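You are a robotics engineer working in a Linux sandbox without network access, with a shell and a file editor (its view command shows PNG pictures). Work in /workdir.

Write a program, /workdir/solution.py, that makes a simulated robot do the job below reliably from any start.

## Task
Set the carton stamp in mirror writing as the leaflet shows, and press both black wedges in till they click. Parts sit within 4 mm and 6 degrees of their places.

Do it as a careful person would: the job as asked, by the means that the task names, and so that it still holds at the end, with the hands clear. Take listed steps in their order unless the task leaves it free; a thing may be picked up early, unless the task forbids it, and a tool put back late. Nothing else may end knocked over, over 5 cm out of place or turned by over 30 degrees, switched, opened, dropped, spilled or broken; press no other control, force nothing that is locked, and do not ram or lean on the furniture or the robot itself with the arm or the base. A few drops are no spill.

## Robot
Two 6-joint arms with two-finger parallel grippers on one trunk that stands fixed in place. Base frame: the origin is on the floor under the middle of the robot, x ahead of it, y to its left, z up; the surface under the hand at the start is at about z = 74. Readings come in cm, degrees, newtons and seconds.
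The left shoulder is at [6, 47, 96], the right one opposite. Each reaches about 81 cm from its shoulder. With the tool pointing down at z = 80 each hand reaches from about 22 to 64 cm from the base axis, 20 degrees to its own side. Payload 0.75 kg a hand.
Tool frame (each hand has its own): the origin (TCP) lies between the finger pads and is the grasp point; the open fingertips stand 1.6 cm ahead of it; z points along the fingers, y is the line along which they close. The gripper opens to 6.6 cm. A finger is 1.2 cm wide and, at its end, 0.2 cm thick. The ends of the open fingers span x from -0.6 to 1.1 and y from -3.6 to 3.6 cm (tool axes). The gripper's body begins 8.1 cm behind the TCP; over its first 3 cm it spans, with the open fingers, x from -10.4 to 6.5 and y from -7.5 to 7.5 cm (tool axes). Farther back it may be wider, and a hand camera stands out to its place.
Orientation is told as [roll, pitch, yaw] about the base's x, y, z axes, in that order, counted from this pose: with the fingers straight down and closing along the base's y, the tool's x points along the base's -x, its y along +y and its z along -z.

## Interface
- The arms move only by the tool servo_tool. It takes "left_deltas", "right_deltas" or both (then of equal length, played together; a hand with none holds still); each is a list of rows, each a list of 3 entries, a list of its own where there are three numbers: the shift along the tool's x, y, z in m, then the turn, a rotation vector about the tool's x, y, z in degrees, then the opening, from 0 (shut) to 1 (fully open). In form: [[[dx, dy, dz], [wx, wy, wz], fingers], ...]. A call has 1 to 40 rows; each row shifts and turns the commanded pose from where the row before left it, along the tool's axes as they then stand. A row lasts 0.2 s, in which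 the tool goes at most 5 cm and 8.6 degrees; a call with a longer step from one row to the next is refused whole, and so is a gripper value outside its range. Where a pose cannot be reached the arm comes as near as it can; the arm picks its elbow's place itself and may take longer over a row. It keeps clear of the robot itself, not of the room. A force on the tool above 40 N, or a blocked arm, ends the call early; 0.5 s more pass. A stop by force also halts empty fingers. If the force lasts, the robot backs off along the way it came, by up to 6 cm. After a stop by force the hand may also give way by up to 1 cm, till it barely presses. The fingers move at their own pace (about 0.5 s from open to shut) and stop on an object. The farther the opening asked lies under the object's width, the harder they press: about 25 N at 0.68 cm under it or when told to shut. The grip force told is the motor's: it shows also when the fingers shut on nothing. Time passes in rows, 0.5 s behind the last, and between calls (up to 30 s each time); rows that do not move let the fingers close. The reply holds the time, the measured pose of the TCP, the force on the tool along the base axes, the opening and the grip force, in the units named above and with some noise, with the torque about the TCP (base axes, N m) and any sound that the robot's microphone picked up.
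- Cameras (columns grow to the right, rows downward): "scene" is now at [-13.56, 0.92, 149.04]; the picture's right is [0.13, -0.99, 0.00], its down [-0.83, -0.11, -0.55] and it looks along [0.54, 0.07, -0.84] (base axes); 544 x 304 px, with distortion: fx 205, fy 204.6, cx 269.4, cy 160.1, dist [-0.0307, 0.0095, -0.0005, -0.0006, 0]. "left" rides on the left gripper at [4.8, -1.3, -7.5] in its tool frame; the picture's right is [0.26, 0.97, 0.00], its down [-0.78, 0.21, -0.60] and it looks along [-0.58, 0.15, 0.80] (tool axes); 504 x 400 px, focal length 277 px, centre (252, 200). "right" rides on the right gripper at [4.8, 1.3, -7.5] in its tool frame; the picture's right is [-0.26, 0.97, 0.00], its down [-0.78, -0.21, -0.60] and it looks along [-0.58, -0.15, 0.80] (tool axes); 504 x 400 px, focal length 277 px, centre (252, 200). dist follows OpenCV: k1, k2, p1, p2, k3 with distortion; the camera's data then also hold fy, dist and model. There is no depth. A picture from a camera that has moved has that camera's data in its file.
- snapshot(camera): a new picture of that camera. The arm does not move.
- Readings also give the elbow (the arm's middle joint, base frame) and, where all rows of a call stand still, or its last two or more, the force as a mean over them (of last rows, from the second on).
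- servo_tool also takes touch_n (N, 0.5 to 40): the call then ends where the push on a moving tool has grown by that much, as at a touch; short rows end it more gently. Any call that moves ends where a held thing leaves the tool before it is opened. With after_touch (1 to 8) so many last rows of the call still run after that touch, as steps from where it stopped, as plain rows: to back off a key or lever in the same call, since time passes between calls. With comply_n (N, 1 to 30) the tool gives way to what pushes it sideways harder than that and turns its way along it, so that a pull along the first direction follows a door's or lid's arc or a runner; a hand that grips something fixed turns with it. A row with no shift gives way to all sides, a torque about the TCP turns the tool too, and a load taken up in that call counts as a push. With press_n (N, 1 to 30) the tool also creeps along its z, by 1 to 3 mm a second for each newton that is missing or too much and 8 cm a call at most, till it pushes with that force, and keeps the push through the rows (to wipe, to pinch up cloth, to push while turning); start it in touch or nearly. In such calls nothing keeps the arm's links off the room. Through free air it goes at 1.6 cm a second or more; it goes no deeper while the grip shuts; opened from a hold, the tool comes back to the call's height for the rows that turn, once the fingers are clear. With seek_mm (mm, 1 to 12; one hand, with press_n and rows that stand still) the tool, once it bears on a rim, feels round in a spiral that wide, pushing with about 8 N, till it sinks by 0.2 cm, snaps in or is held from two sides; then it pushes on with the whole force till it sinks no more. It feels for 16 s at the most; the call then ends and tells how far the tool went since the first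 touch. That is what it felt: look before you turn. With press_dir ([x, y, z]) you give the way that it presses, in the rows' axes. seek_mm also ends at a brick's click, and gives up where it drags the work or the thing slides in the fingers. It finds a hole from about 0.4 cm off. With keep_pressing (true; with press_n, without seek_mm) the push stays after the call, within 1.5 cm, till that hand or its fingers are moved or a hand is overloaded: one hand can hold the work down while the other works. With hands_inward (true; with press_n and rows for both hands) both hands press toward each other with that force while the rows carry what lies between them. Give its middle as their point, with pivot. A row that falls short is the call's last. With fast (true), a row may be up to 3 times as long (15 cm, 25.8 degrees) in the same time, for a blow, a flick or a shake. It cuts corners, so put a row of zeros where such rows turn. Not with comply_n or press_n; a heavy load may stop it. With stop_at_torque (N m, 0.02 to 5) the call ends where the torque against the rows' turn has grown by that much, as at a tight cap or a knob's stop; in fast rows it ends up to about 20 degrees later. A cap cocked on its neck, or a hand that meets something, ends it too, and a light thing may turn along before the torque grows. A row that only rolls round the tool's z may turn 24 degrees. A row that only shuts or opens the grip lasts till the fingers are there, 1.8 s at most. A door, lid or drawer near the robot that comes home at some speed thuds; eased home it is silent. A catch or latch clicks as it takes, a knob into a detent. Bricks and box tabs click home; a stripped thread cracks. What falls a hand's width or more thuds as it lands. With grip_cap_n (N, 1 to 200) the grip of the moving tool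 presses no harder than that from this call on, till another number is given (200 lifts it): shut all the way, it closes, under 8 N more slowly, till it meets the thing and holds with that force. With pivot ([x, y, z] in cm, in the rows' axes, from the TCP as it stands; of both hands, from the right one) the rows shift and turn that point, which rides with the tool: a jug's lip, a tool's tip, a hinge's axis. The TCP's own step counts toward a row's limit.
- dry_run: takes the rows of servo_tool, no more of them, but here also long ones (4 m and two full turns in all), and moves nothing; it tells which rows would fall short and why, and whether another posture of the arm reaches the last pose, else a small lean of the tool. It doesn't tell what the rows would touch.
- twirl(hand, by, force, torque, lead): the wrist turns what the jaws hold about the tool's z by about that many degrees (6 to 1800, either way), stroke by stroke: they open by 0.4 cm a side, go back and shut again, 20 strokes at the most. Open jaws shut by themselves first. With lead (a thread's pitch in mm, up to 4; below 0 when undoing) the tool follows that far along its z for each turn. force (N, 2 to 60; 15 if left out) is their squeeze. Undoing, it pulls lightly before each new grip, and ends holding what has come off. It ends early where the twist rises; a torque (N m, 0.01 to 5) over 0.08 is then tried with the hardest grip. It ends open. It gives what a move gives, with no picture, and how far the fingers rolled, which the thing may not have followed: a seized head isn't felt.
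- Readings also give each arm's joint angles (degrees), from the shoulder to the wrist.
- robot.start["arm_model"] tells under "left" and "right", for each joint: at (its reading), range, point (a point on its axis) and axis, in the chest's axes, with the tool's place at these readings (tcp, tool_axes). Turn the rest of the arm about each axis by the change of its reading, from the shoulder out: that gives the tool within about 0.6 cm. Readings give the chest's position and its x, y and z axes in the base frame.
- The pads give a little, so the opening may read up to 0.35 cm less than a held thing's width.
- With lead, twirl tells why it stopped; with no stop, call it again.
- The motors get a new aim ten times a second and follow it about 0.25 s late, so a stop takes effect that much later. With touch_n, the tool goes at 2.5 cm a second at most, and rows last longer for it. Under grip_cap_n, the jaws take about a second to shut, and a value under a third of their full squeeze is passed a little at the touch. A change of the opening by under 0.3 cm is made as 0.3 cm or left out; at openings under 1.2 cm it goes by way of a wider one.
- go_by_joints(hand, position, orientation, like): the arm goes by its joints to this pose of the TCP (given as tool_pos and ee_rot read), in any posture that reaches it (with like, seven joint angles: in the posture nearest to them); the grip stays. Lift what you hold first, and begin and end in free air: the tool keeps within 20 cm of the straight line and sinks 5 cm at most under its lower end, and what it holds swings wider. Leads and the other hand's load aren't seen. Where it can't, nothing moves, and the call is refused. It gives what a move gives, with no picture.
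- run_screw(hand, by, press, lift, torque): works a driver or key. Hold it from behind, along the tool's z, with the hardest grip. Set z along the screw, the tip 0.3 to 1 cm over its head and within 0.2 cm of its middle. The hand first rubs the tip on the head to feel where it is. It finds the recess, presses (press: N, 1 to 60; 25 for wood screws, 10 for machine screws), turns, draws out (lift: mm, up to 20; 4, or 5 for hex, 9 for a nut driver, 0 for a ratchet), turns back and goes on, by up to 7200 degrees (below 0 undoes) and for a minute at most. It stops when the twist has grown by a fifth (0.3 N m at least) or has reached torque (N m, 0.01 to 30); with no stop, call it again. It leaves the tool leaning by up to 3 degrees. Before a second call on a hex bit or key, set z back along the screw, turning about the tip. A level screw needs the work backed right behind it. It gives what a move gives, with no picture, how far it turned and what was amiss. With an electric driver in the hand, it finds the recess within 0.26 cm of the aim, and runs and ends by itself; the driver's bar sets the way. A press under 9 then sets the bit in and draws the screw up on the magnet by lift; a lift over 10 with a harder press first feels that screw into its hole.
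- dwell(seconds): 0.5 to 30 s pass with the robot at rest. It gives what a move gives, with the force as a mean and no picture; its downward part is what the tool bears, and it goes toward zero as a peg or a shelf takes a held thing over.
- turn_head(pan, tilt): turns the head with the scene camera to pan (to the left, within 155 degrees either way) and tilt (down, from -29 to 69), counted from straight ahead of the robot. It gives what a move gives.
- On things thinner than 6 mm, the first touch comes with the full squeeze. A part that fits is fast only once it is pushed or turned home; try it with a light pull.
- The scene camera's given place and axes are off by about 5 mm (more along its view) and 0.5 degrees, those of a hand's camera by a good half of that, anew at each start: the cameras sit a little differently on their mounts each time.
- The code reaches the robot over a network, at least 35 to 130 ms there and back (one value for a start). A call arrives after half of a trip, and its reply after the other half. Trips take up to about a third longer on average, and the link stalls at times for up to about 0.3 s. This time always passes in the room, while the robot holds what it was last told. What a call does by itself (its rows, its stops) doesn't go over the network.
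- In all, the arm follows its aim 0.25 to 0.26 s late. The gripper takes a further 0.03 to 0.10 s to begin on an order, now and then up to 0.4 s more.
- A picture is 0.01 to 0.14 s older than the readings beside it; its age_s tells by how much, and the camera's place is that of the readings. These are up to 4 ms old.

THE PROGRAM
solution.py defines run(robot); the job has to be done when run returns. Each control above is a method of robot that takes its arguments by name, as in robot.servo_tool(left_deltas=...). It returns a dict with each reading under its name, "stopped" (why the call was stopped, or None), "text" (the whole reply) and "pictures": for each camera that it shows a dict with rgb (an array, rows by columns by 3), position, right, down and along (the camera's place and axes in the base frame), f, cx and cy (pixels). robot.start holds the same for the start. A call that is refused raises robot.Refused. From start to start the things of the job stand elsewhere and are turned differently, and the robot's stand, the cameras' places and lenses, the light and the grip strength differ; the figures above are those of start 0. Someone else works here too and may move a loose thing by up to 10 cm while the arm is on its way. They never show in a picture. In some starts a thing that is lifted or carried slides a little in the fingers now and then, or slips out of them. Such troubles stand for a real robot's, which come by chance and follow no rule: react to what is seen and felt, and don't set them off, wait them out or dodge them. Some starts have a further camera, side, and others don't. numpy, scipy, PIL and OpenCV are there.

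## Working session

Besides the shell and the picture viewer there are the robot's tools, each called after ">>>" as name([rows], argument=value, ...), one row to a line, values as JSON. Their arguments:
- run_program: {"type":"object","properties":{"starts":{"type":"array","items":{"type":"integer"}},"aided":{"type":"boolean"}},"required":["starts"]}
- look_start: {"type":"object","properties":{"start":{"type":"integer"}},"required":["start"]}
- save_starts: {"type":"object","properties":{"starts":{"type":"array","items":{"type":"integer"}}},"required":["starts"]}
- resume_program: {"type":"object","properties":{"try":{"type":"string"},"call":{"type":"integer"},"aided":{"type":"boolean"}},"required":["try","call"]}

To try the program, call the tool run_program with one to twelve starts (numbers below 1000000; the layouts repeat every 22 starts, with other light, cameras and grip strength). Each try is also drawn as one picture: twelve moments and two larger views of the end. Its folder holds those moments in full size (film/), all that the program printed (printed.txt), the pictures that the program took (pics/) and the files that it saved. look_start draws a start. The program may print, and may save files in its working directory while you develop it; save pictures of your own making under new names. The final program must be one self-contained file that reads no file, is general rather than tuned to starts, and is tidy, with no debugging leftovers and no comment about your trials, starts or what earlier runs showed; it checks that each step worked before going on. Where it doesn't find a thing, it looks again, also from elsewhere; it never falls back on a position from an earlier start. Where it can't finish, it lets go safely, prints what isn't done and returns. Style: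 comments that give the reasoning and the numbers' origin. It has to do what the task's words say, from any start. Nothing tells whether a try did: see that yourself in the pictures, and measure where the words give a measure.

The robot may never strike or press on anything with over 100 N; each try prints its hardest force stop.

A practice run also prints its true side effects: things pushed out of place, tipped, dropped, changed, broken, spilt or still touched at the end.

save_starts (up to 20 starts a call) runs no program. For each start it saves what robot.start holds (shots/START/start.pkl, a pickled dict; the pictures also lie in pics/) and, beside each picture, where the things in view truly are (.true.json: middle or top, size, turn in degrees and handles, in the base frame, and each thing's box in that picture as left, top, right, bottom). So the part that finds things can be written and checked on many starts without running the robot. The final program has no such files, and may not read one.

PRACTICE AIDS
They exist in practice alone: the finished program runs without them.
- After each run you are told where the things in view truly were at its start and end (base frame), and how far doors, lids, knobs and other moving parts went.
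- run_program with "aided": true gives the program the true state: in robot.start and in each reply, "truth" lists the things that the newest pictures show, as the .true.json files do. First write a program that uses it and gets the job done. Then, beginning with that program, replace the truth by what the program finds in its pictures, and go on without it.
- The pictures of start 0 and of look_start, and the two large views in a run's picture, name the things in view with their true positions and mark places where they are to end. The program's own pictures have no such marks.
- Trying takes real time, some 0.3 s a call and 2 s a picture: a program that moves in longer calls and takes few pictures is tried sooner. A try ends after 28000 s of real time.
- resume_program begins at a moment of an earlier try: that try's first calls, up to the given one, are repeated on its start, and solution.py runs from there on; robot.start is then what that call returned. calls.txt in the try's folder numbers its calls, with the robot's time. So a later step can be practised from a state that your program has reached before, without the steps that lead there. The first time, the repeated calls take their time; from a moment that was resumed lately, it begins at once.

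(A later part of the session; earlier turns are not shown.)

>>> run_program(starts=[9,1003,1007,16,1001], aided=true)

```text
start 9: the program ran to its end; ended at 127 s after 50 calls; force stops 0; side effects: none; picture: runs/029_start9/film.png
truly, at the start (base frame, cm): letter f block middle [45.7, 24.1, 75.2], turned -130.0 degrees; letter r block middle [52.7, 28.1, 75.2], turned 138.0 degrees; letter a block middle [69.2, -15.4, 75.2], turned -160.0 degrees; letter g block middle [63.3, -22.0, 75.2], turned 36.0 degrees; letter i block middle [43.2, 12.9, 75.2], turned 90.0 degrees; letter l block middle [34.2, -0.5, 75.2], turned 157.0 degrees; letter e block middle [55.9, -35.7, 75.2], turned 122.0 degrees; arrow block middle [39.8, 2.1, 75.2], turned -2.0 degrees; letter g block middle [52.1, 14.5, 75.2], turned 14.0 degrees; letter l block middle [57.6, 21.9, 75.2], turned 90.0 degrees; letter a block middle [37.5, -28.8, 75.2], turned -39.0 degrees; letter s block middle [68.2, -8.3, 75.2], turned -165.0 degrees; letter s block middle [55.6, -27.4, 75.2], turned 85.0 degrees; goblet block middle [37.3, -6.9, 75.2], turned 160.0 degrees; locking wedge middle [46.2, -51.6, 75.1], turned 76.0 degrees; locking wedge middle [33.2, -14.2, 75.1], turned 16.0 degrees
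truly, at the end (base frame, cm): letter f block middle [45.7, 24.1, 75.2], turned -130.0 degrees; letter r block middle [52.7, 28.1, 75.2], turned 138.0 degrees; letter a block middle [66.1, -16.7, 75.2], turned -153.0 degrees; letter g block middle [60.2, -23.5, 75.2], turned 34.0 degrees; letter i block middle [43.2, 12.9, 75.2], turned 90.0 degrees; letter l block middle [34.2, -0.5, 75.2], turned 157.0 degrees; letter e block middle [55.9, -35.7, 75.2], turned 122.0 degrees; arrow block middle [39.8, 2.1, 75.2], turned -2.0 degrees; letter g block middle [52.1, 14.5, 75.2], turned 14.0 degrees; letter l block middle [57.6, 21.9, 75.2], turned 90.0 degrees; letter a block middle [37.5, -28.8, 75.2], turned -39.0 degrees; letter s block middle [65.2, -10.3, 75.2], turned -166.0 degrees; letter s block middle [55.6, -27.4, 75.2], turned 85.0 degrees; goblet block middle [37.3, -6.9, 75.2], turned 160.0 degrees; locking wedge middle [46.2, -51.6, 75.1], turned 76.0 degrees; locking wedge middle [33.2, -14.2, 75.1], turned 16.0 degrees
S 73.0 False moved [0. 0. 0.] 0 known ['S']
S 73.0 False moved [0. 0. 0.] 0 known ['S']
S 73.0 True moved [-3. -2.  0.] 0 known ['S']
A 70.6 True moved [-3.1 -1.3  0. ] 0 known ['A']
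G 62.3 True moved [-3.1 -1.5  0. ] 0 known ['G']
calls 50 looks 19 t 127.1 cpu 18 MB 378

start 1003: the program ran to its end; ended at 141 s after 56 calls; force stops 0; side effects: none; picture: runs/029_start1003/film.png
truly, at the start (base frame, cm): letter f block middle [51.0, 25.5, 75.2], turned -123.0 degrees; letter r block middle [31.3, 9.8, 75.2], turned 150.0 degrees; letter a block middle [35.1, -15.2, 75.2], turned -36.0 degrees; letter g block middle [29.3, -22.5, 75.2], turned -122.0 degrees; letter i block middle [40.0, 18.2, 75.2], turned 97.0 degrees; letter l block middle [48.7, 33.0, 75.2], turned -97.0 degrees; letter e block middle [46.2, -29.0, 75.2], turned 8.0 degrees; arrow block middle [23.3, 8.8, 75.2], turned 30.0 degrees; letter g block middle [40.0, 2.4, 75.2], turned -86.0 degrees; letter l block middle [58.4, 23.3, 75.2], turned -19.0 degrees; letter a block middle [67.2, 8.4, 75.2], turned -116.0 degrees; letter s block middle [66.5, 17.6, 75.2], turned 125.0 degrees; letter s block middle [63.5, -30.4, 75.2], turned -56.0 degrees; goblet block middle [55.0, -25.5, 75.2], turned 88.0 degrees; locking wedge middle [61.9, -17.3, 75.1], turned -53.0 degrees; locking wedge middle [45.9, -16.3, 75.1], turned -21.0 degrees
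truly, at the end (base frame, cm): letter f block middle [51.0, 25.5, 75.2], turned -123.0 degrees; letter r block middle [31.3, 9.8, 75.2], turned 150.0 degrees; letter a block middle [35.1, -15.2, 75.2], turned -36.0 degrees; letter g block middle [29.3, -22.5, 75.2], turned -122.0 degrees; letter i block middle [40.0, 18.2, 75.2], turned 97.0 degrees; letter l block middle [48.7, 33.0, 75.2], turned -97.0 degrees; letter e block middle [46.2, -29.0, 75.2], turned 8.0 degrees; arrow block middle [23.3, 8.8, 75.2], turned 30.0 degrees; letter g block middle [40.0, 2.4, 75.2], turned -86.0 degrees; letter l block middle [58.4, 23.3, 75.2], turned -19.0 degrees; letter a block middle [65.5, 12.0, 75.2], turned -116.0 degrees; letter s block middle [63.3, 19.1, 75.2], turned 126.0 degrees; letter s block middle [63.5, -30.4, 75.2], turned -56.0 degrees; goblet block middle [55.0, -25.5, 75.2], turned 88.0 degrees; locking wedge middle [58.9, -19.1, 75.1], turned -54.0 degrees; locking wedge middle [45.9, -16.3, 75.1], turned -21.0 degrees
A 72.6 True moved [-1.7  3.6  0. ] 0 known ['A']
S 67.8 True moved [-3.2  1.5  0. ] 0 known ['S']
wedge 62.9 True moved [-3.  -1.8  0. ] 90 known ['wedge']
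calls 56 looks 23 t 141.2 cpu 17 MB 272

start 1007: the program ran to its end; ended at 166 s after 57 calls; force stops 0; side effects: none; picture: runs/029_start1007/film.png
truly, at the start (base frame, cm): letter f block middle [54.9, 27.7, 75.2], turned 180.0 degrees; letter r block middle [44.2, 13.0, 75.2], turned -149.0 degrees; letter a block middle [24.5, -29.3, 75.2], turned -17.0 degrees; letter g block middle [41.9, -19.9, 75.2], turned 127.0 degrees; letter i block middle [36.4, 14.8, 75.2], turned -34.0 degrees; letter l block middle [56.9, 11.7, 75.2], turned -13.0 degrees; letter e block middle [51.9, -22.0, 75.2], turned 169.0 degrees; arrow block middle [56.8, 42.8, 75.2], turned 70.0 degrees; letter g block middle [60.9, 23.2, 75.2], turned 164.0 degrees; letter l block middle [38.7, -3.2, 75.2], turned 21.0 degrees; letter a block middle [75.5, -24.5, 75.2], turned -178.0 degrees; letter s block middle [47.1, 23.2, 75.2], turned -69.0 degrees; letter s block middle [62.6, -31.9, 75.2], turned 15.0 degrees; goblet block middle [53.2, -29.1, 75.2], turned -168.0 degrees; locking wedge middle [42.4, -34.5, 75.1], turned 72.0 degrees; locking wedge middle [41.0, 5.9, 75.1], turned -71.0 degrees
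truly, at the end (base frame, cm): letter f block middle [54.9, 27.7, 75.2], turned 180.0 degrees; letter r block middle [44.2, 13.0, 75.2], turned -149.0 degrees; letter a block middle [24.5, -29.3, 75.2], turned -17.0 degrees; letter g block middle [41.9, -19.9, 75.2], turned 127.0 degrees; letter i block middle [36.4, 14.8, 75.2], turned -34.0 degrees; letter l block middle [54.3, 13.4, 75.2], turned -14.0 degrees; letter e block middle [51.9, -22.0, 75.2], turned 169.0 degrees; arrow block middle [56.8, 42.8, 75.2], turned 70.0 degrees; letter g block middle [59.7, 26.5, 75.2], turned 165.0 degrees; letter l block middle [38.7, -3.2, 75.2], turned 21.0 degrees; letter a block middle [72.4, -25.6, 75.2], turned -176.0 degrees; letter s block middle [47.1, 23.2, 75.2], turned -69.0 degrees; letter s block middle [62.6, -31.9, 75.2], turned 15.0 degrees; goblet block middle [53.2, -29.1, 75.2], turned -168.0 degrees; locking wedge middle [42.4, -34.5, 75.1], turned 72.0 degrees; locking wedge middle [41.0, 5.9, 75.1], turned -71.0 degrees
A 74.1 True moved [0. 0. 0.] 0 known ['A']
A 74.1 True moved [0.1 0.1 0. ] 0 known ['A']
A 74.1 True moved [-3.2 -1.2  0. ] 0 known ['A']
L 62.5 True moved [-2.6  1.7  0. ] 0 known ['L']
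G 60.4 True moved [-1.2  3.3  0. ] 0 known ['G']
calls 57 looks 21 t 166.2 cpu 16 MB 272

start 16: the program ran to its end; ended at 146 s after 53 calls; force stops 0; side effects: none; picture: runs/029_start16/film.png
truly, at the start (base frame, cm): letter f block middle [44.2, 42.9, 75.2], turned 29.0 degrees; letter r block middle [53.1, 21.0, 75.2], turned -178.0 degrees; letter a block middle [49.6, -31.4, 75.2], turned -130.0 degrees; letter g block middle [67.1, -14.2, 75.2], turned 33.0 degrees; letter i block middle [69.4, 24.1, 75.2], turned -93.0 degrees; letter l block middle [63.6, 21.4, 75.2], turned -105.0 degrees; letter e block middle [37.1, 9.9, 75.2], turned 70.0 degrees; arrow block middle [43.1, 6.5, 75.2], turned -91.0 degrees; letter g block middle [45.6, 29.8, 75.2], turned -10.0 degrees; letter l block middle [28.2, 24.4, 75.2], turned 144.0 degrees; letter a block middle [50.6, -24.7, 75.2], turned 87.0 degrees; letter s block middle [63.9, 38.1, 75.2], turned 51.0 degrees; letter s block middle [45.2, -18.3, 75.2], turned 138.0 degrees; goblet block middle [73.8, -27.0, 75.2], turned 178.0 degrees; locking wedge middle [40.6, -10.2, 75.1], turned -131.0 degrees; locking wedge middle [62.0, -20.5, 75.1], turned -94.0 degrees
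truly, at the end (base frame, cm): letter f block middle [44.2, 42.9, 75.2], turned 29.0 degrees; letter r block middle [53.1, 21.0, 75.2], turned -178.0 degrees; letter a block middle [49.6, -31.4, 75.2], turned -130.0 degrees; letter g block middle [63.7, -15.0, 75.2], turned 29.0 degrees; letter i block middle [66.5, 25.0, 75.2], turned -93.0 degrees; letter l block middle [63.6, 21.4, 75.2], turned -105.0 degrees; letter e block middle [37.1, 9.9, 75.2], turned 70.0 degrees; letter g block middle [45.6, 29.8, 75.2], turned -10.0 degrees; letter l block middle [28.2, 24.4, 75.2], turned 144.0 degrees; letter a block middle [50.6, -24.7, 75.2], turned 87.0 degrees; letter s block middle [63.9, 38.1, 75.2], turned 51.0 degrees; letter s block middle [45.2, -18.3, 75.2], turned 138.0 degrees; goblet block middle [70.6, -27.8, 75.2], turned -179.0 degrees; locking wedge middle [40.6, -10.2, 75.1], turned -131.0 degrees; locking wedge middle [62.0, -20.5, 75.1], turned -94.0 degrees; carton stamp leaflet middle [83.9, 2.1, 87.3], turned -86.0 degrees
goblet 69.9 True moved [-3.2 -0.8  0. ] 0 known ['goblet']
G 68.7 True moved [-3.4 -0.8  0. ] 0 known ['G']
I 67.1 True moved [-2.9  0.9  0. ] 0 known ['I']
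calls 53 looks 21 t 145.8 cpu 16 MB 272

start 1001: the program ran to its end; ended at 109 s after 42 calls; force stops 0; side effects: none; picture: runs/029_start1001/film.png
truly, at the start (base frame, cm): letter f block middle [30.1, 24.6, 75.2], turned -75.0 degrees; letter r block middle [62.9, 28.0, 75.2], turned 69.0 degrees; letter a block middle [60.7, -29.4, 75.2], turned 101.0 degrees; letter g block middle [45.4, -28.0, 75.2], turned -53.0 degrees; letter i block middle [66.5, 8.9, 75.2], turned 7.0 degrees; letter l block middle [43.5, 26.0, 75.2], turned 51.0 degrees; letter e block middle [42.2, -2.7, 75.2], turned -121.0 degrees; arrow block middle [67.0, -14.4, 75.2], turned -167.0 degrees; letter g block middle [55.1, 16.0, 75.2], turned -147.0 degrees; letter l block middle [53.0, 26.5, 75.2], turned -12.0 degrees; letter a block middle [33.8, -5.1, 75.2], turned -119.0 degrees; letter s block middle [48.2, 33.8, 75.2], turned -66.0 degrees; letter s block middle [43.8, -18.2, 75.2], turned -9.0 degrees; goblet block middle [66.4, -23.7, 75.2], turned 92.0 degrees; locking wedge middle [41.4, -42.1, 75.1], turned 33.0 degrees; locking wedge middle [35.2, 6.1, 75.1], turned -71.0 degrees
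truly, at the end (base frame, cm): letter f block middle [30.1, 24.6, 75.2], turned -75.0 degrees; letter r block middle [62.9, 28.0, 75.2], turned 69.0 degrees; letter a block middle [60.7, -29.4, 75.2], turned 101.0 degrees; letter g block middle [45.4, -28.0, 75.2], turned -53.0 degrees; letter i block middle [63.3, 10.5, 75.2], turned 6.0 degrees; letter l block middle [43.5, 26.0, 75.2], turned 51.0 degrees; letter e block middle [42.2, -2.7, 75.2], turned -121.0 degrees; arrow block middle [64.7, -16.7, 75.2], turned -159.0 degrees; letter g block middle [55.1, 16.0, 75.2], turned -147.0 degrees; letter l block middle [53.0, 26.5, 75.2], turned -12.0 degrees; letter a block middle [33.8, -5.1, 75.2], turned -119.0 degrees; letter s block middle [48.2, 33.8, 75.2], turned -66.0 degrees; letter s block middle [43.8, -18.2, 75.2], turned -9.0 degrees; goblet block middle [63.2, -24.9, 75.2], turned 92.0 degrees; locking wedge middle [41.4, -42.1, 75.1], turned 33.0 degrees; locking wedge middle [35.2, 6.1, 75.1], turned -71.0 degrees
I 71.7 True moved [-3.2  1.6  0. ] 0 known ['I']
arrow 69.0 True moved [-2.3 -2.3  0. ] 0 known ['arrow']
goblet 64.5 True moved [-3.2 -1.2  0. ] 0 known ['goblet']
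calls 42 looks 16 t 108.9 cpu 13 MB 272
```

```bash
cd /workdir && ls && wc -l src/*.py && cat build.py && ls runs | tail -30
```

```text
an1.py
an10.py
an11.py
an12.py
an13.py
an14.py
an15.py
an16.py
an17.py
an18.py
an19.py
an2.py
an3.py
an4.py
an5.py
an6.py
an7.py
an8.py
an9.py
build.py
dev.py
dev_tail.py
dv.py
e1.py
ed1.py
ed10.py
ed11.py
ed12.py
ed13.py
ed2.py
ed3.py
ed4.py
ed5.py
ed6.py
ed7.py
ed8.py
ed9.py
exp1.py
exp2.py
exp3.py
fake.py
fit0.py
fl.py
glyphs.pkl
hy.py
ih.py
l4.pkl
ld.py
lg.py
lib0.py
mont.py
o1.txt
o2.txt
ol.py
pics
runs
shots
solution.py
src
src_022
src_023
src_024
start0
sub.py
t1.py
t10.py
t11.py
t12.py
t13.py
t14.py
t15.py
t16.py
t2.py
t3.py
t4.py
t5.py
t6.py
t7.py
t8.py
t9.py
up.py
v
vt.py
x1.py
x2.py
x_d2.py
x_d3.py
x_d4.py
x_drag.py
x_drop.py
x_rake.py
   127 src/a_geom.py
   220 src/b_things.py
   316 src/c_view.py
   457 src/d_world.py
   367 src/e_plan.py
   218 src/f_arm.py
   513 src/g_job.py
  2218 total
import sys, glob, pickle, zlib, base64
# build.py final | dev [extra.py] [run_dir call]
src='\n\n'.join(open(f).read() for f in sorted(glob.glob('/workdir/src/?_*.py')))
a=sys.argv[1:]
if a[0]!='final':
    tail=open('/workdir/dev_tail.py').read(); extra=''
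    if len(a)>1 and a[1]!='-': extra=open(a[1]).read()
    if len(a)>2:
        L=pickle.loads(zlib.decompress(open(a[2]+'/log.pkl','rb').read())); n=int(a[3])
        m=[m for m in L['marks'] if m[0]==n][0]; enc=lambda b:base64.b64encode(zlib.compress(b)).decode()
        extra+=f"\nRESUME=({n},'{enc(m[2])}','{enc(pickle.dumps(L['free']))}')\n"; print('resume at',m[:2])
    src+=tail.replace('#EXTRA',extra)
open('/workdir/solution.py','w').write(src); compile(src,'s','exec')
023_start31
023_start35
023_start36
023_start38
023_start40
023_start41
024_start1000
024_start1001
024_start1002
024_start1003
024_start1004
024_start1005
024_start1007
024_start1008
024_start1009
024_start1015
024_start16
024_start35
025_start1001
026_start1001
027_start1001
028_start1000
028_start1003
028_start1005
028_start9
029_start1001
029_start1003
029_start1007
029_start16
029_start9
```

```bash
cd /workdir && cat src/g_job.py
```

```text
# ---------------------------------------------------------------------------------------------
# The job. There is no room for fingers between seated blocks, so the left hand sets each block
# into the free left end of its channel and pushes it along toward the yellow bar. Every step is
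# chosen from what was last seen, so a mishap only leads to some more steps.
# ---------------------------------------------------------------------------------------------
CELLS = np.stack(grid(np.arange(23, 78, 2.0), np.arange(-54, 55, 2.0), [TABLE_TOP + 1.2]), 1)
PATIENCE = 30  # steps for one part; a wedge needs up to 7, and each mishap about 5 more


class Stuck(Exception):
    """The job cannot be finished."""


def around(place, radius):
    """Weights for the table's cells, highest near a place."""
    return 1 / (1 + (np.linalg.norm(CELLS[:, :2] - place[:2], axis=1) / radius)**4)


def hovering(tool):
    """A pose drawn back from a grip, from which the camera sees the whole part."""
    return raised(tool @ shift(0, 0, -2), 2.2)


class Job:
    def __init__(self, robot):
        self.world = World()
        self.arms = {hand: Arm(robot, hand, self.world) for hand in SIDE}
        self.arm = self.arms["left"]  # the one at work
        self.setbacks = 0  # failed steps since a part last came home

    def use(self, hand):
        """Sets an arm to work, once the other one is out of its way."""
        for self.arm in sorted(self.arms.values(), key=lambda arm: arm.hand == hand):
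            if self.arm.hand != hand:
                self.arm.park()
        return self.arm

    # ----- Looking -----

    def in_sight(self, arm, cameras):
        """For each camera pose, the cells on which a part would show whole and near enough."""
        local = carry(inverse(cameras), CELLS)
        pixels = local[..., :2] / np.maximum(local[..., 2:], 0.3) * arm.focal + arm.centre
        column, row = np.moveaxis(np.clip(pixels, 0, np.array(arm.free.shape[::-1]) - 1), -1, 0)
        # A part reaches some 3 cm from its middle.
        return ((arm.free[row.astype(int), column.astype(int)] * local[..., Z] > 3 * arm.focal)
                & (np.linalg.norm(local, axis=-1) < FAR - 6))

    def view_most(self, weights, hands, levels):
        """Looks from where most of the weighted cells show. Returns those that did."""
        heights, options = Heights(self.world), []
        x, y, z, lean, spin = grid(np.arange(32, 70, 6), np.arange(-48, 49, 6), levels,
                                   [20, 35, 50], [-30, 0, 30])
        places = np.c_[x, y, TABLE_TOP + z]
        for hand in hands:
            arm = self.arms[hand]
            tools = shift(*places.T) @ leaning(bearing(hand, places) + spin, lean)
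            tools = tools[(rate(self.world, hand, tools, heights, FULL_GAP) < 0.1)
                          & (heights.clearance(tools, finger_points(FULL_GAP)) > 4)]
            # Changing arms takes time, and looking again from the same place tells nothing new.
            score = (self.in_sight(arm, tools @ arm.mount) @ weights * (1 + (arm is self.arm))
                     * np.clip(apart(arm.tool(), tools)[0] / 10, 0, 1))
            options.append((score.max(), hand, tools[np.argmax(score)]))
        _, hand, tool = max(options, key=lambda option: option[0])
        arm = self.use(hand)
        arm.travel(self.world.joints(hand, tool), FULL_GAP)
        arm.look()
        return self.in_sight(arm, arm.tool() @ arm.mount)

    def search(self, found, weights, most, levels=(16, 23)):
        """Looks over the table, the weightiest cells first, till found() or for most views."""
        for _ in range(most):
            if found():
                break
            weights = weights * (1 - 0.9 * self.view_most(weights, SIDE, levels))
        return found()

    def survey(self):
        """Finds the chase, and as many of the parts as some views over the table show."""
        world = self.world
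        if not self.search(lambda: world.chase is not None, around(np.array([54, 0]), 12), 8):
            raise Stuck("the chase was not found")
        weights = np.ones(len(CELLS))
        for hand in sorted(SIDE, key=lambda hand: hand != self.arm.hand):
            # Each arm begins by setting its errors right on the chase.
            if hand not in world.oriented:
                weights *= 1 - 0.9 * self.view_most(around(world.chase.place, 12), [hand], [16])
        self.search(world.all_known, weights * (1 - 0.9 * around(world.chase.place, 10)), 12)

    def inspect(self, part):
        """Looks at a block's sign or along a wedge's chamfers, from near by. True if it shows."""
        heights = Heights(self.world)
        azimuth, lean = grid(np.arange(0, 360, 10), np.arange(-10, 66, 5))
        tools = shift(*part.place) @ leaning(azimuth, lean) @ shift(3, 0, -7)
        sight = tools[:, :3, :3] @ [-0.47, 0, 0.88]  # from the camera to the part
        if part.kind == "wedge":  # its chamfers show best at 45 degrees to its length
            cost = 4 * np.abs(np.abs(sight @ part.pose[:3, Y]) - 0.7)
        else:
            cost = 4 * (1 + sight @ part.pose[:3, Z])
        cost += 10 * np.clip(0.65 + sight[:, Z], 0, 1)  # the table is to be behind it
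        for earlier in part.sights:
            cost += 10 * np.clip(sight @ earlier - 0.85, 0, 1)
        cost[heights.clearance(tools, finger_points(FULL_GAP)) < 1.5] = np.inf
        cost = cost + [rate(self.world, hand, tools, heights, FULL_GAP)
                       + 0.3 * (hand != self.arm.hand) for hand in SIDE]
        k, best = np.unravel_index(np.argmin(cost), cost.shape)
        part.sights.append(sight[best])
        if not np.isfinite(cost.min()):
            return False
        arm = self.use(list(SIDE)[k])
        arm.travel(self.world.joints(arm.hand, tools[best]), FULL_GAP)
        return part in arm.look()

    def find(self, kind):
        """The loose parts of a kind, after a search for any that has gone or is not known."""
        world = self.world

        def known():
            return [part for part in world.loose if part.kind == kind]

        if world.lost:
            # A part that someone has moved lies within 10 cm, and so does one that has fallen.
            weights = sum(around(part.place, 9) for part in world.lost)
            self.search(world.all_known, weights, 6, (9, 16))
            world.lost.clear()
        for most, levels in ((8, (16, 23)), (20, (9, 16))):
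            # A block that was misread from afar shows as one too many of another kind.
            for part in list(world.loose):
                if not known() and world.count(part.kind) > 0 and part in world.loose:
                    self.inspect(part)
            if self.search(known, np.ones(len(CELLS)), most, levels):
                return known()
        raise Stuck(f"no loose '{kind}' was found")

    # ----- Handling -----

    def approach(self, move):
        """Brings the hand before a part and looks at it. False if it is not seen there."""
        world, part, arm = self.world, move.part, self.use(move.hand)
        arm.travel(world.joints(arm.hand, hovering(move.tool())), FULL_GAP)
        if part in arm.look():
            return True
        if part in world.loose and not self.inspect(part):
            world.forget(part)
        self.setbacks += 1
        return False

    def pick(self, move):
        """Takes a part up. False if a close look shows that it does not lie as planned."""
        part, kind, planned = move.part, move.part.kind, move.part.pose
        if not self.approach(move):
            return False
        if part.doubtful:
            self.inspect(part)
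            return False
        if part.kind in EITHER_WAY_ROUND and part.pose[:3, Y] @ planned[:3, Y] < 0:
            part.pose = part.pose @ turn(Z, 180)
        distance, angle = apart(planned, part.pose)
        if part.kind != kind or distance > 2 or angle > 15:
            return False
        self.take(move)
        return True

    def rescue(self, part):
        """Fetches a part that lies askew, on the chase or far out, and puts it in the open."""
        move = cheapest(pinch(self.world, part, hand, self.setbacks) for hand in SIDE)
        if move is not None:
            planned = move.tool()
            if not self.approach(move):
                return
            if move := pinch(self.world, part, move.hand, self.setbacks, planned):
                self.take(move)
                self.put_aside()
                return
        self.setbacks += 1
        if not self.drag(part):
            if len(part.sights) > 3:
                raise Stuck(f"the '{part.kind}' lies where no hand can take it")
            self.inspect(part)

    def drag(self, part):
        """Draws a part nearer with a fingertip on its top. False if even that cannot be done."""
        world, hand = self.world, nearer_hand(part.place)
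        grip, way = dragging(world, part, hand, self.setbacks)
        if grip is None or world.slack(part) is not ON_TABLE:
            return False
        arm = self.use(hand)
        arm.travel(world.joints(hand, hovering(part.pose @ grip)), FULL_GAP)
        arm.look()
        if part in world.loose:
            tool = part.pose @ grip
            # It bears on harder once the shoulder has turned back, which may lift the tip.
            arm.glide([shift(*share * way) @ raised(tool, -depth * BEARING) for share, depth
                       in ((0, -1), (0, 0), (0.05, 1), (0.2, 1.5), (1, 1.5))], 0.4, free=False)
            # The fingertip slips by about an eighth of the way.
            part.pose, part.sights = shift(*0.87 * way) @ part.pose, []
            arm.rise(3.5)
            self.inspect(part)
        return True

    def take(self, move):
        """Closes the jaws on the part before the hand, and lifts it."""
        world, arm, part = self.world, self.arm, move.part
        tool = move.tool()
        arm.opening = min((move.width + move.room) / FULL_GAP, 1.0)
        arm.glide([hovering(tool), tool @ shift(0, 0, -0.8), tool])
        arm.trim(tool, 0.2)
        arm.grip(0)
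        # The pads give by up to 0.35 cm, and a sign's relief may not count.
        excess, askew = arm.gap - move.width, apart(move.grip, move.square)[1]
        if not -0.55 < excess < 0.2 + 0.04 * askew:
            arm.grip(move.width + move.room)
            raise Upset("the jaws have not met the part as planned")
        world.loose.remove(part)
        world.held, arm.in_hand = part, inverse(arm.tool()) @ part.pose
        if excess > 0.2:
            raise Upset("the part is held askew")
        # The jaws have squared and centred the part, and left it where it was along their faces.
        arm.in_hand[:3, :3], arm.in_hand[Y, 3] = move.square[:3, :3].T, 0
        arm.rise(3)

    def let_go(self, room):
        """Opens the jaws by this much, and returns the part that they held."""
        part, self.world.held, self.arm.in_hand = self.world.held, None, None
        self.arm.grip(self.arm.gap + room)
        return part

    def set_down(self, goal):
        """Stands the held part on the table, at this pose."""
        world, arm = self.world, self.arm
        arm.travel(world.joints(arm.hand, raised(goal @ inverse(arm.in_hand), 2.5)))
        arm.look()
        tool = goal @ inverse(arm.in_hand)
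        arm.glide([raised(tool, 1.5), raised(tool, -0.1)], free=False)
        if arm.tool()[Z, 3] > tool[Z, 3] + 1.6:
            raise Upset("the part has landed on something")
        part = self.let_go(1.6)
        part.pose, part.sights, part.lead = goal, [], min(part.lead, 1.2)
        part.awkward = False
        world.loose.append(part)
        arm.rise(3.5)

    def put_aside(self):
        """Sets the held part down wherever the hand can, however it has come to hold it."""
        world, arm = self.world, self.arm
        heights = Heights(world)
        poses, cost = table_poses(world.held.kind, heights)
        tools = poses @ inverse(arm.in_hand)
        cost += rate(world, arm.hand, tools, heights, arm.gap + 1.6) + 20 * np.abs(tools[:, Z, Y])
        cost += np.sin(self.setbacks * poses[:, X, 3])  # another place after each setback
        if not np.isfinite(cost.min()):
            raise Upset("no place for the part")
        self.set_down(poses[np.argmin(cost)])

    def lower(self, tool):
        """Lowers the held part into its channel till the tool is at this pose, if it can.

        The channel is 0.1 cm wider than a part, and its rim has a chamfer of 0.15 cm. A part that
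        lands on the rim, 1.1 cm too high, is slid to and fro under a light load till it drops.
        """
        arm, axes = self.arm, self.world.chase.pose[:3, :3]
        arm.glide([raised(tool, 2.3), raised(tool, 1.55)])
        arm.trim(raised(tool, 1.55), [0.15, 0.25, 0.35])
        arm.glide([raised(tool, -0.1)], pace=0.5, free=False)
        for x, y in ((0.45, 0), (0.7, 0), (0, 0.6), (0.5, 0)):
            if arm.tool()[Z, 3] < tool[Z, 3] + 0.4:
                break
            # The arm slips outward when it is held up, so the first stroke leads inward.
            arm.glide([shift(*axes @ [side * x, -side * y, 0.45]) @ tool for side in (-1, 1, 0)]
                      + [raised(tool, -0.1)], pace=0.25, free=False)

    def load(self, row):
        """Sets the held part into its channel, aiming anew if it has slid or does not go in."""
        world, arm, part = self.world, self.arm, self.world.held
        seats, seat_cost = loading_poses(world, part.kind, row)
        clicks = arm.clicks

        def tool(seat):
            return world.chase.pose @ seat @ inverse(arm.in_hand)

        for attempt in range(4):
            cost = seat_cost + rate_loading(world, part.kind, tool(seats), Heights(world))
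            if not np.isfinite(cost.min()):
                break
            seat = seats[np.argmin(cost)]
            above = raised(seat, 2.7)
            if attempt == 0:
                arm.travel(world.joints(arm.hand, tool(above)))
            else:
                arm.glide([tool(above)])
            arm.look()
            distance, angle = apart(arm.tool(), tool(above))
            if distance > 0.8 or angle > 4:
                continue
            self.lower(tool(seat))
            arm.look()
            local = world.in_chase(part)
            part.home = part.kind == "wedge" and arm.clicks > clicks
            if part.home or (world.below_rim(part) and apart(local, seat)[1] < 12):
                world.rows[row].append(self.let_go(0.8))
                world.settle(part, row, local[Y, 3])
                arm.rise(2.4)
                return
            arm.rise(2)
        raise Upset("the part does not go into the channel")

    def push(self, row, goal):
        """Pushes the row along with the left fingertip, till its last block ends at goal.

        The open hand is rolled so that the other finger passes over the letters. The tip dips
        into the channel, as a narrow block would tip over if it were pushed high up.
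        """
        world, arm = self.world, self.use("left")
        start = world.left_face(world.rows[row][-1]) + 0.35
        y = np.linspace(start, min(goal, start), 12)
        z = CHASE_FLOOR + np.clip(1.2 - 0.8 * (ROW_END - 0.45 - y), 0.45, 1.2)
        lean, roll = grid(np.arange(15, 41, 2.5), np.arange(22, 36, 2))
        tools = (world.chase.pose @ shift(ROW_X[row], y, z) @ turn(X, -roll[:, None])
                 @ leaning(0, lean[:, None]) @ shift(0.13, FULL_GAP / 2, -FINGERTIP[Z]))
        room = Heights(world).clearance(tools, BODY).min(1)
        cost = (strain(world.joints("left", tools)).max(1) + np.abs(lean - 28) / 30
                + np.abs(roll - 25) / 20 + np.clip(2.5 - room, 0, 2.5)**2)
        tools = tools[np.argmin(cost)]
        if apart(arm.tool(), tools[0])[0] > 8:
            arm.travel(world.joints("left", raised(tools[0], 2.5)), FULL_GAP)
        arm.opening = 1.0
        arm.glide([raised(tools[0], 2.2), tools[0]], pace=2)
        arm.glide(tools[1:], pace=0.8, free=False)
        for part in world.rows[row][::-1]:
            goal = min(goal, world.left_face(part)) - part.shape.size[X]
            world.settle(part, row, goal + 0.1 + part.shape.size[X] / 2)
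        back = shift(*0.5 * world.chase.pose[:3, Y]) @ tools[-1]
        arm.glide([back, raised(back, 4)], pace=2)

    def block_home(self, row):
        """Pushes a row's last block to its place, and looks whether it has got there."""
        world, part = self.world, self.world.rows[row][-1]
        # The left hand does not reach to the yellow bar, so a row's first blocks go only as far
        # as its fourth one's place, and push each other home.
        kinds = ORDER[row][:max(4, len(world.rows[row]))]
        goal = sum(SHAPES[kind].size[X] for kind in kinds) - ROW_END
        # The soft arm may stop short, so each further push aims farther. The next block's push
        # closes a gap, too; only the last one has to leave the wedge its 0.2 cm of play.
        further = 0.15 * min(part.pushes, 3)
        part.pushes += 1
        self.push(row, goal - 0.1 - further)
        if part in self.arm.look() or self.inspect(part):
            part.home = world.left_face(part) < goal + further + (0.2 if len(kinds) == 7 else 0.5)
        else:
            world.forget(part)

    def wedge_home(self, row):
        """Presses a wedge in with the shut fingertips, as upright as the arm can bear on it."""
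        world, arm, part = self.world, self.use("left"), self.world.rows[row][-1]
        lean, spin = grid(np.arange(0, 50, 2.0), [90, 180, 270])

        def tools():
            top = part.place + [0, 0, part.shape.top + 0.1]
            return touching(top, bearing("left", top), lean, spin)

        # Under load the shoulder's aim runs 6 degrees ahead, and must stay within its range.
        best = np.argmin(rate(world, "left", tools(), Heights(world, [part]), 0) + lean / 10
                         + np.clip(np.nan_to_num(world.joints("left", tools())[:, 1]) - 57, 0, 20))
        arm.travel(world.joints("left", raised(tools()[best], 3)), FULL_GAP)
        if part not in arm.look():
            world.forget(part)
            return
        clicks = arm.clicks
        try:
            arm.grip(0)
            arm.glide([raised(tools()[best], 1), tools()[best]])
            arm.trim(tools()[best], 0.2)
            # Push fits take 6 to 30 N; a wedge that stands askew is spared the most at first.
            arm.press([8, 14, 19, 23] + [27, 30] * (part.pushes > 0))
        finally:
            part.home = arm.clicks > clicks
            if not part.home:
                # It stands askew or on its head, so it is taken out and looked at again.
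                world.loose.append(world.rows[row].pop())
                part.lead, part.sights, part.pushes = 0, [], part.pushes + 1
        arm.rise(3)

    # ----- The order of things -----

    def awkward(self, part):
        """Whether a part has to be fetched before the filled chase puts it out of reach."""
        world = self.world
        if part.awkward is None and world.over_chase(part.place, 14):
            now, later = (rate_taking(world, part, Heights(world, world.loose, filled))[0].min()
                          for filled in (False, True))
            part.awkward = later > min(now + 3, 15)
        return part.awkward

    def next_move(self, parts, row, due):
        """The cheapest move for one of these parts, or else for a neighbour that hems them in.

        Only a part of the kind that is due may go into the chase.
        """
        world = self.world
        if move := cheapest(plan(world, part, row, part.kind == due, self.setbacks)
                            for part in parts):
            return move
        if np.isfinite(rate_taking(world, parts[0], Heights(world, world.loose))[0].min()):
            # The hand comes from the nearer shoulder, and needs room on that side.
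            away = shoulder(nearer_hand(parts[0].place)) - parts[0].place
            way = parts[0].place + 5 * away / np.linalg.norm(away)
            for other in sorted(world.loose, key=lambda other: np.linalg.norm(other.place - way)):
                if other not in parts and np.linalg.norm(other.place - way) < 13:
                    if move := plan(world, other, row, False, self.setbacks):
                        return move
        return None

    def advance(self, row):
        """Takes the next step toward filling a row."""
        world = self.world
        if world.held is not None:
            return self.put_aside()
        if world.rows[row] and not world.rows[row][-1].home:
            last = world.rows[row][-1]
            return self.wedge_home(row) if last.kind == "wedge" else self.block_home(row)
        kind = ORDER[row][len(world.rows[row])]
        parts = self.find(kind)
        # A part that has slipped out may stand in its channel; any other has to be fetched first.
        for part in world.loose:
            if part.kind == kind != "wedge" and world.stands_in(part, row):
                world.loose.remove(part)
                return world.rows[row].append(part)
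            if world.over_chase(part.place, 0) or world.slack(part) is ANYHOW:
                return self.rescue(part)
        parts = list(filter(self.awkward, world.loose))[:1] or parts
        move = self.next_move(parts, row, kind)
        if move is None:
            self.rescue(parts[0])
        elif move.part.kind == "wedge" and move.part.doubtful:
            self.inspect(move.part)
        elif self.pick(move):
            if move.goal is None:
                self.load(row)
            else:
                self.set_down(move.goal)

    def recover(self):
        """Draws the hand back after an upset, and notes where a part has slipped out."""
        world, arm = self.world, self.arm
        for _ in range(3):
            try:
                if world.held is not None:
                    arm.grip(0)
                arm.rise(4)
                return
            except Upset:
                if world.held is not None and arm.gap < EMPTY_GAP:
                    world.held.pose, arm.in_hand = arm.tool(), None
                    world.forget(world.held)

    def attempt(self, step, *arguments):
        """Takes a step, and recovers if it is upset. True if it went as planned."""
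        try:
            step(*arguments)
            return True
        except Upset:
            self.setbacks += 1
            self.recover()
            return False

    def do(self):
        """Fills the far row and then the near one, each with its wedge last."""
        if not any(self.attempt(self.survey) for _ in range(3)):
            raise Stuck("the table could not be looked over")
        for row, parts in enumerate(self.world.rows):
            steps = np.zeros(len(ORDER[row]), int)
            while (count := sum(part.home for part in parts)) < len(ORDER[row]):
                if steps[count] == 0:
                    self.setbacks = 0
                steps[count] += 1
                if steps[count] > PATIENCE:
                    raise Stuck(f"the '{ORDER[row][count]}' would not come home")
                self.attempt(self.advance, row)

    def faults(self):
        """Looks at the stamp from above, and lists what is not as the leaflet shows."""
        world, faults = self.world, []
        if world.chase is not None:
            self.attempt(self.view_most, around(world.chase.place, 12), SIDE, [12])
        for kinds, parts, name in zip(ORDER, world.rows, ("far", "near")):
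            widths = np.cumsum([SHAPES[kind].size[X] for kind in kinds])
            for kind, width, part in itertools.zip_longest(kinds, widths, parts):
                if part is None or not part.home:
                    faults.append(f"the '{kind}' of the {name} row is not set")
                elif kind != "wedge" and abs(world.left_face(part) + ROW_END - width) > 0.4:
                    faults.append(f"the '{kind}' of the {name} row is over 4 mm off its place")
        return faults

    def let_go_safely(self):
        for _ in range(3):
            if self.world.held is not None:
                self.attempt(self.put_aside)

    def withdraw(self):
        for self.arm in self.arms.values():
            any(self.attempt(self.arm.park) for _ in range(2))


def run(robot):
    job = Job(robot)
    try:
        job.do()
    except Stuck as trouble:
        print("Stopped:", trouble)
        job.let_go_safely()
    faults = job.faults()
    job.withdraw()
    print("Not done: " + "; ".join(faults) if faults else "Both rows are set and locked.")
```

```bash
cd /workdir && python lg.py 029_start9 | head -60; cat runs/029_start9/printed.txt | head -60; cat x_d4.py; cat dev_tail.py
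```

```text
029_start9 loads 
6 ORIENT [1.69 0.3 ] <survey >
6 FORGET S [67.27 -9.42 75.25] <survey >
22 DRAG S [68.3 -8.9 75.2] sure 0.0 <inspect > +25 +28
24 UPSET out of reach <inspect > +27
36 DRAG A [ 69.4 -15.9 75.3] sure 0.0 <inspect >
44 DRAG G [ 63.3 -22.5 75.2] sure 0.0 <inspect >
S 73.0 False moved [0. 0. 0.] 0 known ['S']
S 73.0 False moved [0. 0. 0.] 0 known ['S']
S 73.0 True moved [-3. -2.  0.] 0 known ['S']
A 70.6 True moved [-3.1 -1.3  0. ] 0 known ['A']
G 62.3 True moved [-3.1 -1.5  0. ] 0 known ['G']
calls 50 looks 19 t 127.1 cpu 18 MB 378
def dev_main(job):
    W=job.world; job.survey()
    def truth(p):
        T=[x for x in REC.truth if tname(x['name'])==p[0]]
        if not T: return None
        x=min(T,key=lambda x:np.linalg.norm(x['centre']-p[1])); return x['centre'],x['yaw'],x['tilt']
    far=lambda p:-min(np.linalg.norm((p.place-shoulder(h))[:2]) for h in SIDE)
    for part in sorted(W.loose,key=far)[:3]:
        job.setbacks=0
        job.inspect(part); key=(part.kind,part.place.copy())
        for k in range(3):
            part=min(W.loose,key=lambda p:np.linalg.norm(p.place-key[1])); job.setbacks+=1
            a=truth(key); ok=job.attempt(job.drag,part); b=truth(key); d=None if None in (a,b) else np.array(b[0])-a[0]
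            print(part.kind,'%.1f'%-far(Thing('A',shift(*key[1]))),ok,'moved',d,b and b[2],'known',[p.kind for p in W.loose if np.linalg.norm(p.place-key[1])<5])
            if d is not None and np.linalg.norm(d)>1.5: break


# ======================= DEV ONLY =======================
import sys, types, pickle, time, traceback, base64, zlib
_m = types.ModuleType('sol'); sys.modules['sol'] = _m
for _c in (Thing, World, Arm, Job, Move, View):
    _c.__module__ = 'sol'; setattr(_m, _c.__name__, _c)
def _gs(self): return {k: (None if k == 'robot' else (True if k == 'view' and v is not None else v)) for k, v in self.__dict__.items() if k != 'free'}
Arm.__getstate__ = _gs
np.set_printoptions(precision=2, suppress=True, linewidth=200)
LOG = dict(calls=[], looks=[], marks=[], follows=[], lines=[])
class Rec:
    def __init__(self, robot, n=0): self.r, self.start, self.Refused, self.n, self.truth, self.t = robot, robot.start, robot.Refused, n, None, 0
    def __getattr__(self, name):
        def call(**kw):
            r = getattr(self.r, name)(**kw); self.n += 1
            self.t = r.get('t', self.t)
            d = {k: v for k, v in r.items() if k != 'pictures'}
            if name == 'snapshot':
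                d['pic'] = {k: v for k, v in r['pictures'][kw['camera']].items() if k != 'rgb'}; self.truth = r.get('truth')
            else: self.truth = d.pop('truth', self.truth)
            LOG['calls'].append((self.n, name, {k: (len(v) if 'deltas' in k else v) for k, v in kw.items()}, d))
            if name != 'snapshot':
                if r['stopped']: say('   STOP', r['stopped'])
                for l in r['text'].split('\n'):
                    if not l.startswith(('left_', 'right_', 't:', 'chest', 'head', 'left joints', 'right joints', 'stopped')): say('   TEXT', l[:200])
            r.pop('truth', None)
            return r
        return call
def say(*a):
    LOG['lines'].append(f"{REC.n:4d} " + ' '.join(str(x) for x in a))
def tname(n): return {'arrow block':'arrow','goblet block':'goblet','locking wedge':'wedge','stamp chase':'chase'}.get(n) or (n.split()[1].upper() if n.startswith('letter') else n)
def _wrap(cls, name, before=None, after=None):
    f = getattr(cls, name)
    def g(self, *a, **k):
        c = before(self, *a, **k) if before else None
        r = f(self, *a, **k)
        if after: after(self, c, r, *a, **k)
        return r
    setattr(cls, name, g)
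def _lb(self): return pickle.dumps(self), time.process_time()
def _la(self, c, r):
    W = self.world; errs = []
    for t in ([W.chase] if W.chase else []) + list(r):
        T = [x for x in (REC.truth or []) if tname(x['name']) == t.kind]
        if T:
            x = min(T, key=lambda x: np.linalg.norm(x['centre'] - t.place)); d = t.place - x['centre']
            if t.kind == 'wedge' and t is not W.held and t in W.loose:
                errs.append(f"[lead {t.lead:.1f} tilt {x['tilt']} z{t.pose[2, 2]:.0f} dyaw {(heading(t.pose, Y) - 90 - x['yaw'] + 180) % 360 - 180:.0f}]")
            if np.linalg.norm(d) > (0.3 if t is W.held else 0.5 if t is W.chase else 1.0): errs.append(f"{t.kind}{'*' if t is W.held else ''}{d.round(1)}")
    LOG['looks'].append(dict(n=REC.n, hand=self.hand, before=c[0], after=pickle.dumps(self), truth=REC.truth))
    say('  look', self.hand[0], ' '.join(t.kind[:2] for t in r), '|', *errs, f"{time.process_time() - c[1]:.1f}s" if time.process_time() - c[1] > 1.5 else '')
_wrap(Arm, 'look', _lb, _la)
def _fb(self, path, *a, **k): return self.joints.copy(), self.aim.copy()
def _fa(self, c, r, path, free=True, fast=False):
    path = np.atleast_2d(path)
    LOG['follows'].append(dict(n=REC.n, hand=self.hand, q0=c[0], aim0=c[1], path=path[-12:], q=self.joints.copy(), aim=self.aim.copy(), free=free, fast=fast, ok=True, held=self.in_hand is not None))
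_wrap(Arm, 'follow', _fb, _fa)
Upset.__init__ = lambda s, m: (say('   UPSET', m), Exception.__init__(s, m))[1]
_wrap(World, 'read_sign', lambda s, v, pa, p: p.kind, lambda s, c, r, v, pa, p: say('   REREAD', c, p.kind, p.place) if c != p.kind and p in s.loose else None)
_wrap(World, 'orient', lambda s, v: v.camera, lambda s, c, r, v: say('   ORIENT', (inverse(v.camera @ inverse(c)) @ s.chase.pose)[:2, 3] - s.chase.place[:2]) if c is not v.camera else None)
_wrap(Job, 'lower', lambda s, t: REC.n, lambda s, c, r, t: say('   lower', REC.n - c, s.arm.tool()[:3, 3] - t[:3, 3]))
_wrap(World, 'forget', lambda s, p: say('   FORGET', p.kind, p.place))
_wrap(Arm, 'trim', lambda s, *a: REC.n, lambda s, c, r, tool, tol: say('   trim', REC.n - c, s.tool()[:3, 3] - tool[:3, 3]) if REC.n - c > 1 else None)
_wrap(Arm, 'grip', None, lambda s, c, r, gap: say('   grip', s.gap) if gap == 0 else None)
def _mark(name):
    def b(self, *a, **k):
        LOG['marks'].append((REC.n, name, pickle.dumps(self)))
        desc = []
        for x in a:
            if isinstance(x, Move): desc.append(f"{x.part.kind} {x.part.place.round(1)} {x.hand} w{x.width} sk{apart(x.grip, x.square)[1]:.0f} cost {x.cost:.1f} q{self.world.joints(x.hand, x.tool()).round()} goal {None if x.goal is None else x.goal[:3, 3].round(1)}")
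            elif isinstance(x, Thing): desc.append(f"{x.kind} {x.place.round(1)} sure {x.lead:.1f}")
            elif isinstance(x, (str, int, float)): desc.append(x if not isinstance(x, float) else round(x, 2))
        say(name.upper(), *desc)
    _wrap(Job, name, b, lambda s, c, r, *a, **k: say(' ', name, '->', r) if r is False else None)
for _n in 'survey inspect pick set_down load block_home wedge_home recover put_aside rescue take drag'.split():
    if hasattr(Job, _n): _mark(_n)
_wrap(Job, 'advance', lambda s, row: LOG['marks'].append((REC.n, 'advance', pickle.dumps(s))))
def dev_main(job):
    if RESUME: job.survey = lambda: None
    try: job.do()
    except Stuck as e:
        say('STUCK', e); print('Stopped:', e); job.let_go_safely()
    f = job.faults(); job.withdraw(); print('faults', len(f), f[:2])
Job.__getstate__ = lambda s: {k: v for k, v in s.__dict__.items() if k != 'survey'}
RESUME = None
#EXTRA
def run(robot):
    global REC
    REC = Rec(robot, RESUME[0] if RESUME else 0); t0 = time.process_time()
    try:
        if RESUME:
            job = pickle.loads(zlib.decompress(base64.b64decode(RESUME[1])))
            for arm in job.arms.values():
                arm.robot = REC; arm.free = pickle.loads(zlib.decompress(base64.b64decode(RESUME[2])))[arm.hand].astype(np.float32)
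        else: job = Job(REC)
        LOG['free'] = {h: a.free.round().astype(np.uint8) for h, a in job.arms.items()}
        dev_main(job)
    except Stuck as e:
        say('STUCK', e); print('Not done:', e)
    except Exception:
        say(traceback.format_exc()); print(traceback.format_exc()[-700:])
    print('calls', REC.n, 'looks', len(LOG['looks']), 't', REC.t, 'cpu', round(time.process_time() - t0), 'MB', __import__('resource').getrusage(0).ru_maxrss // 1024)
    open('log.txt', 'w').write('\n'.join(LOG['lines']) + '\n'); open('log.pkl', 'wb').write(zlib.compress(pickle.dumps(LOG)))
```

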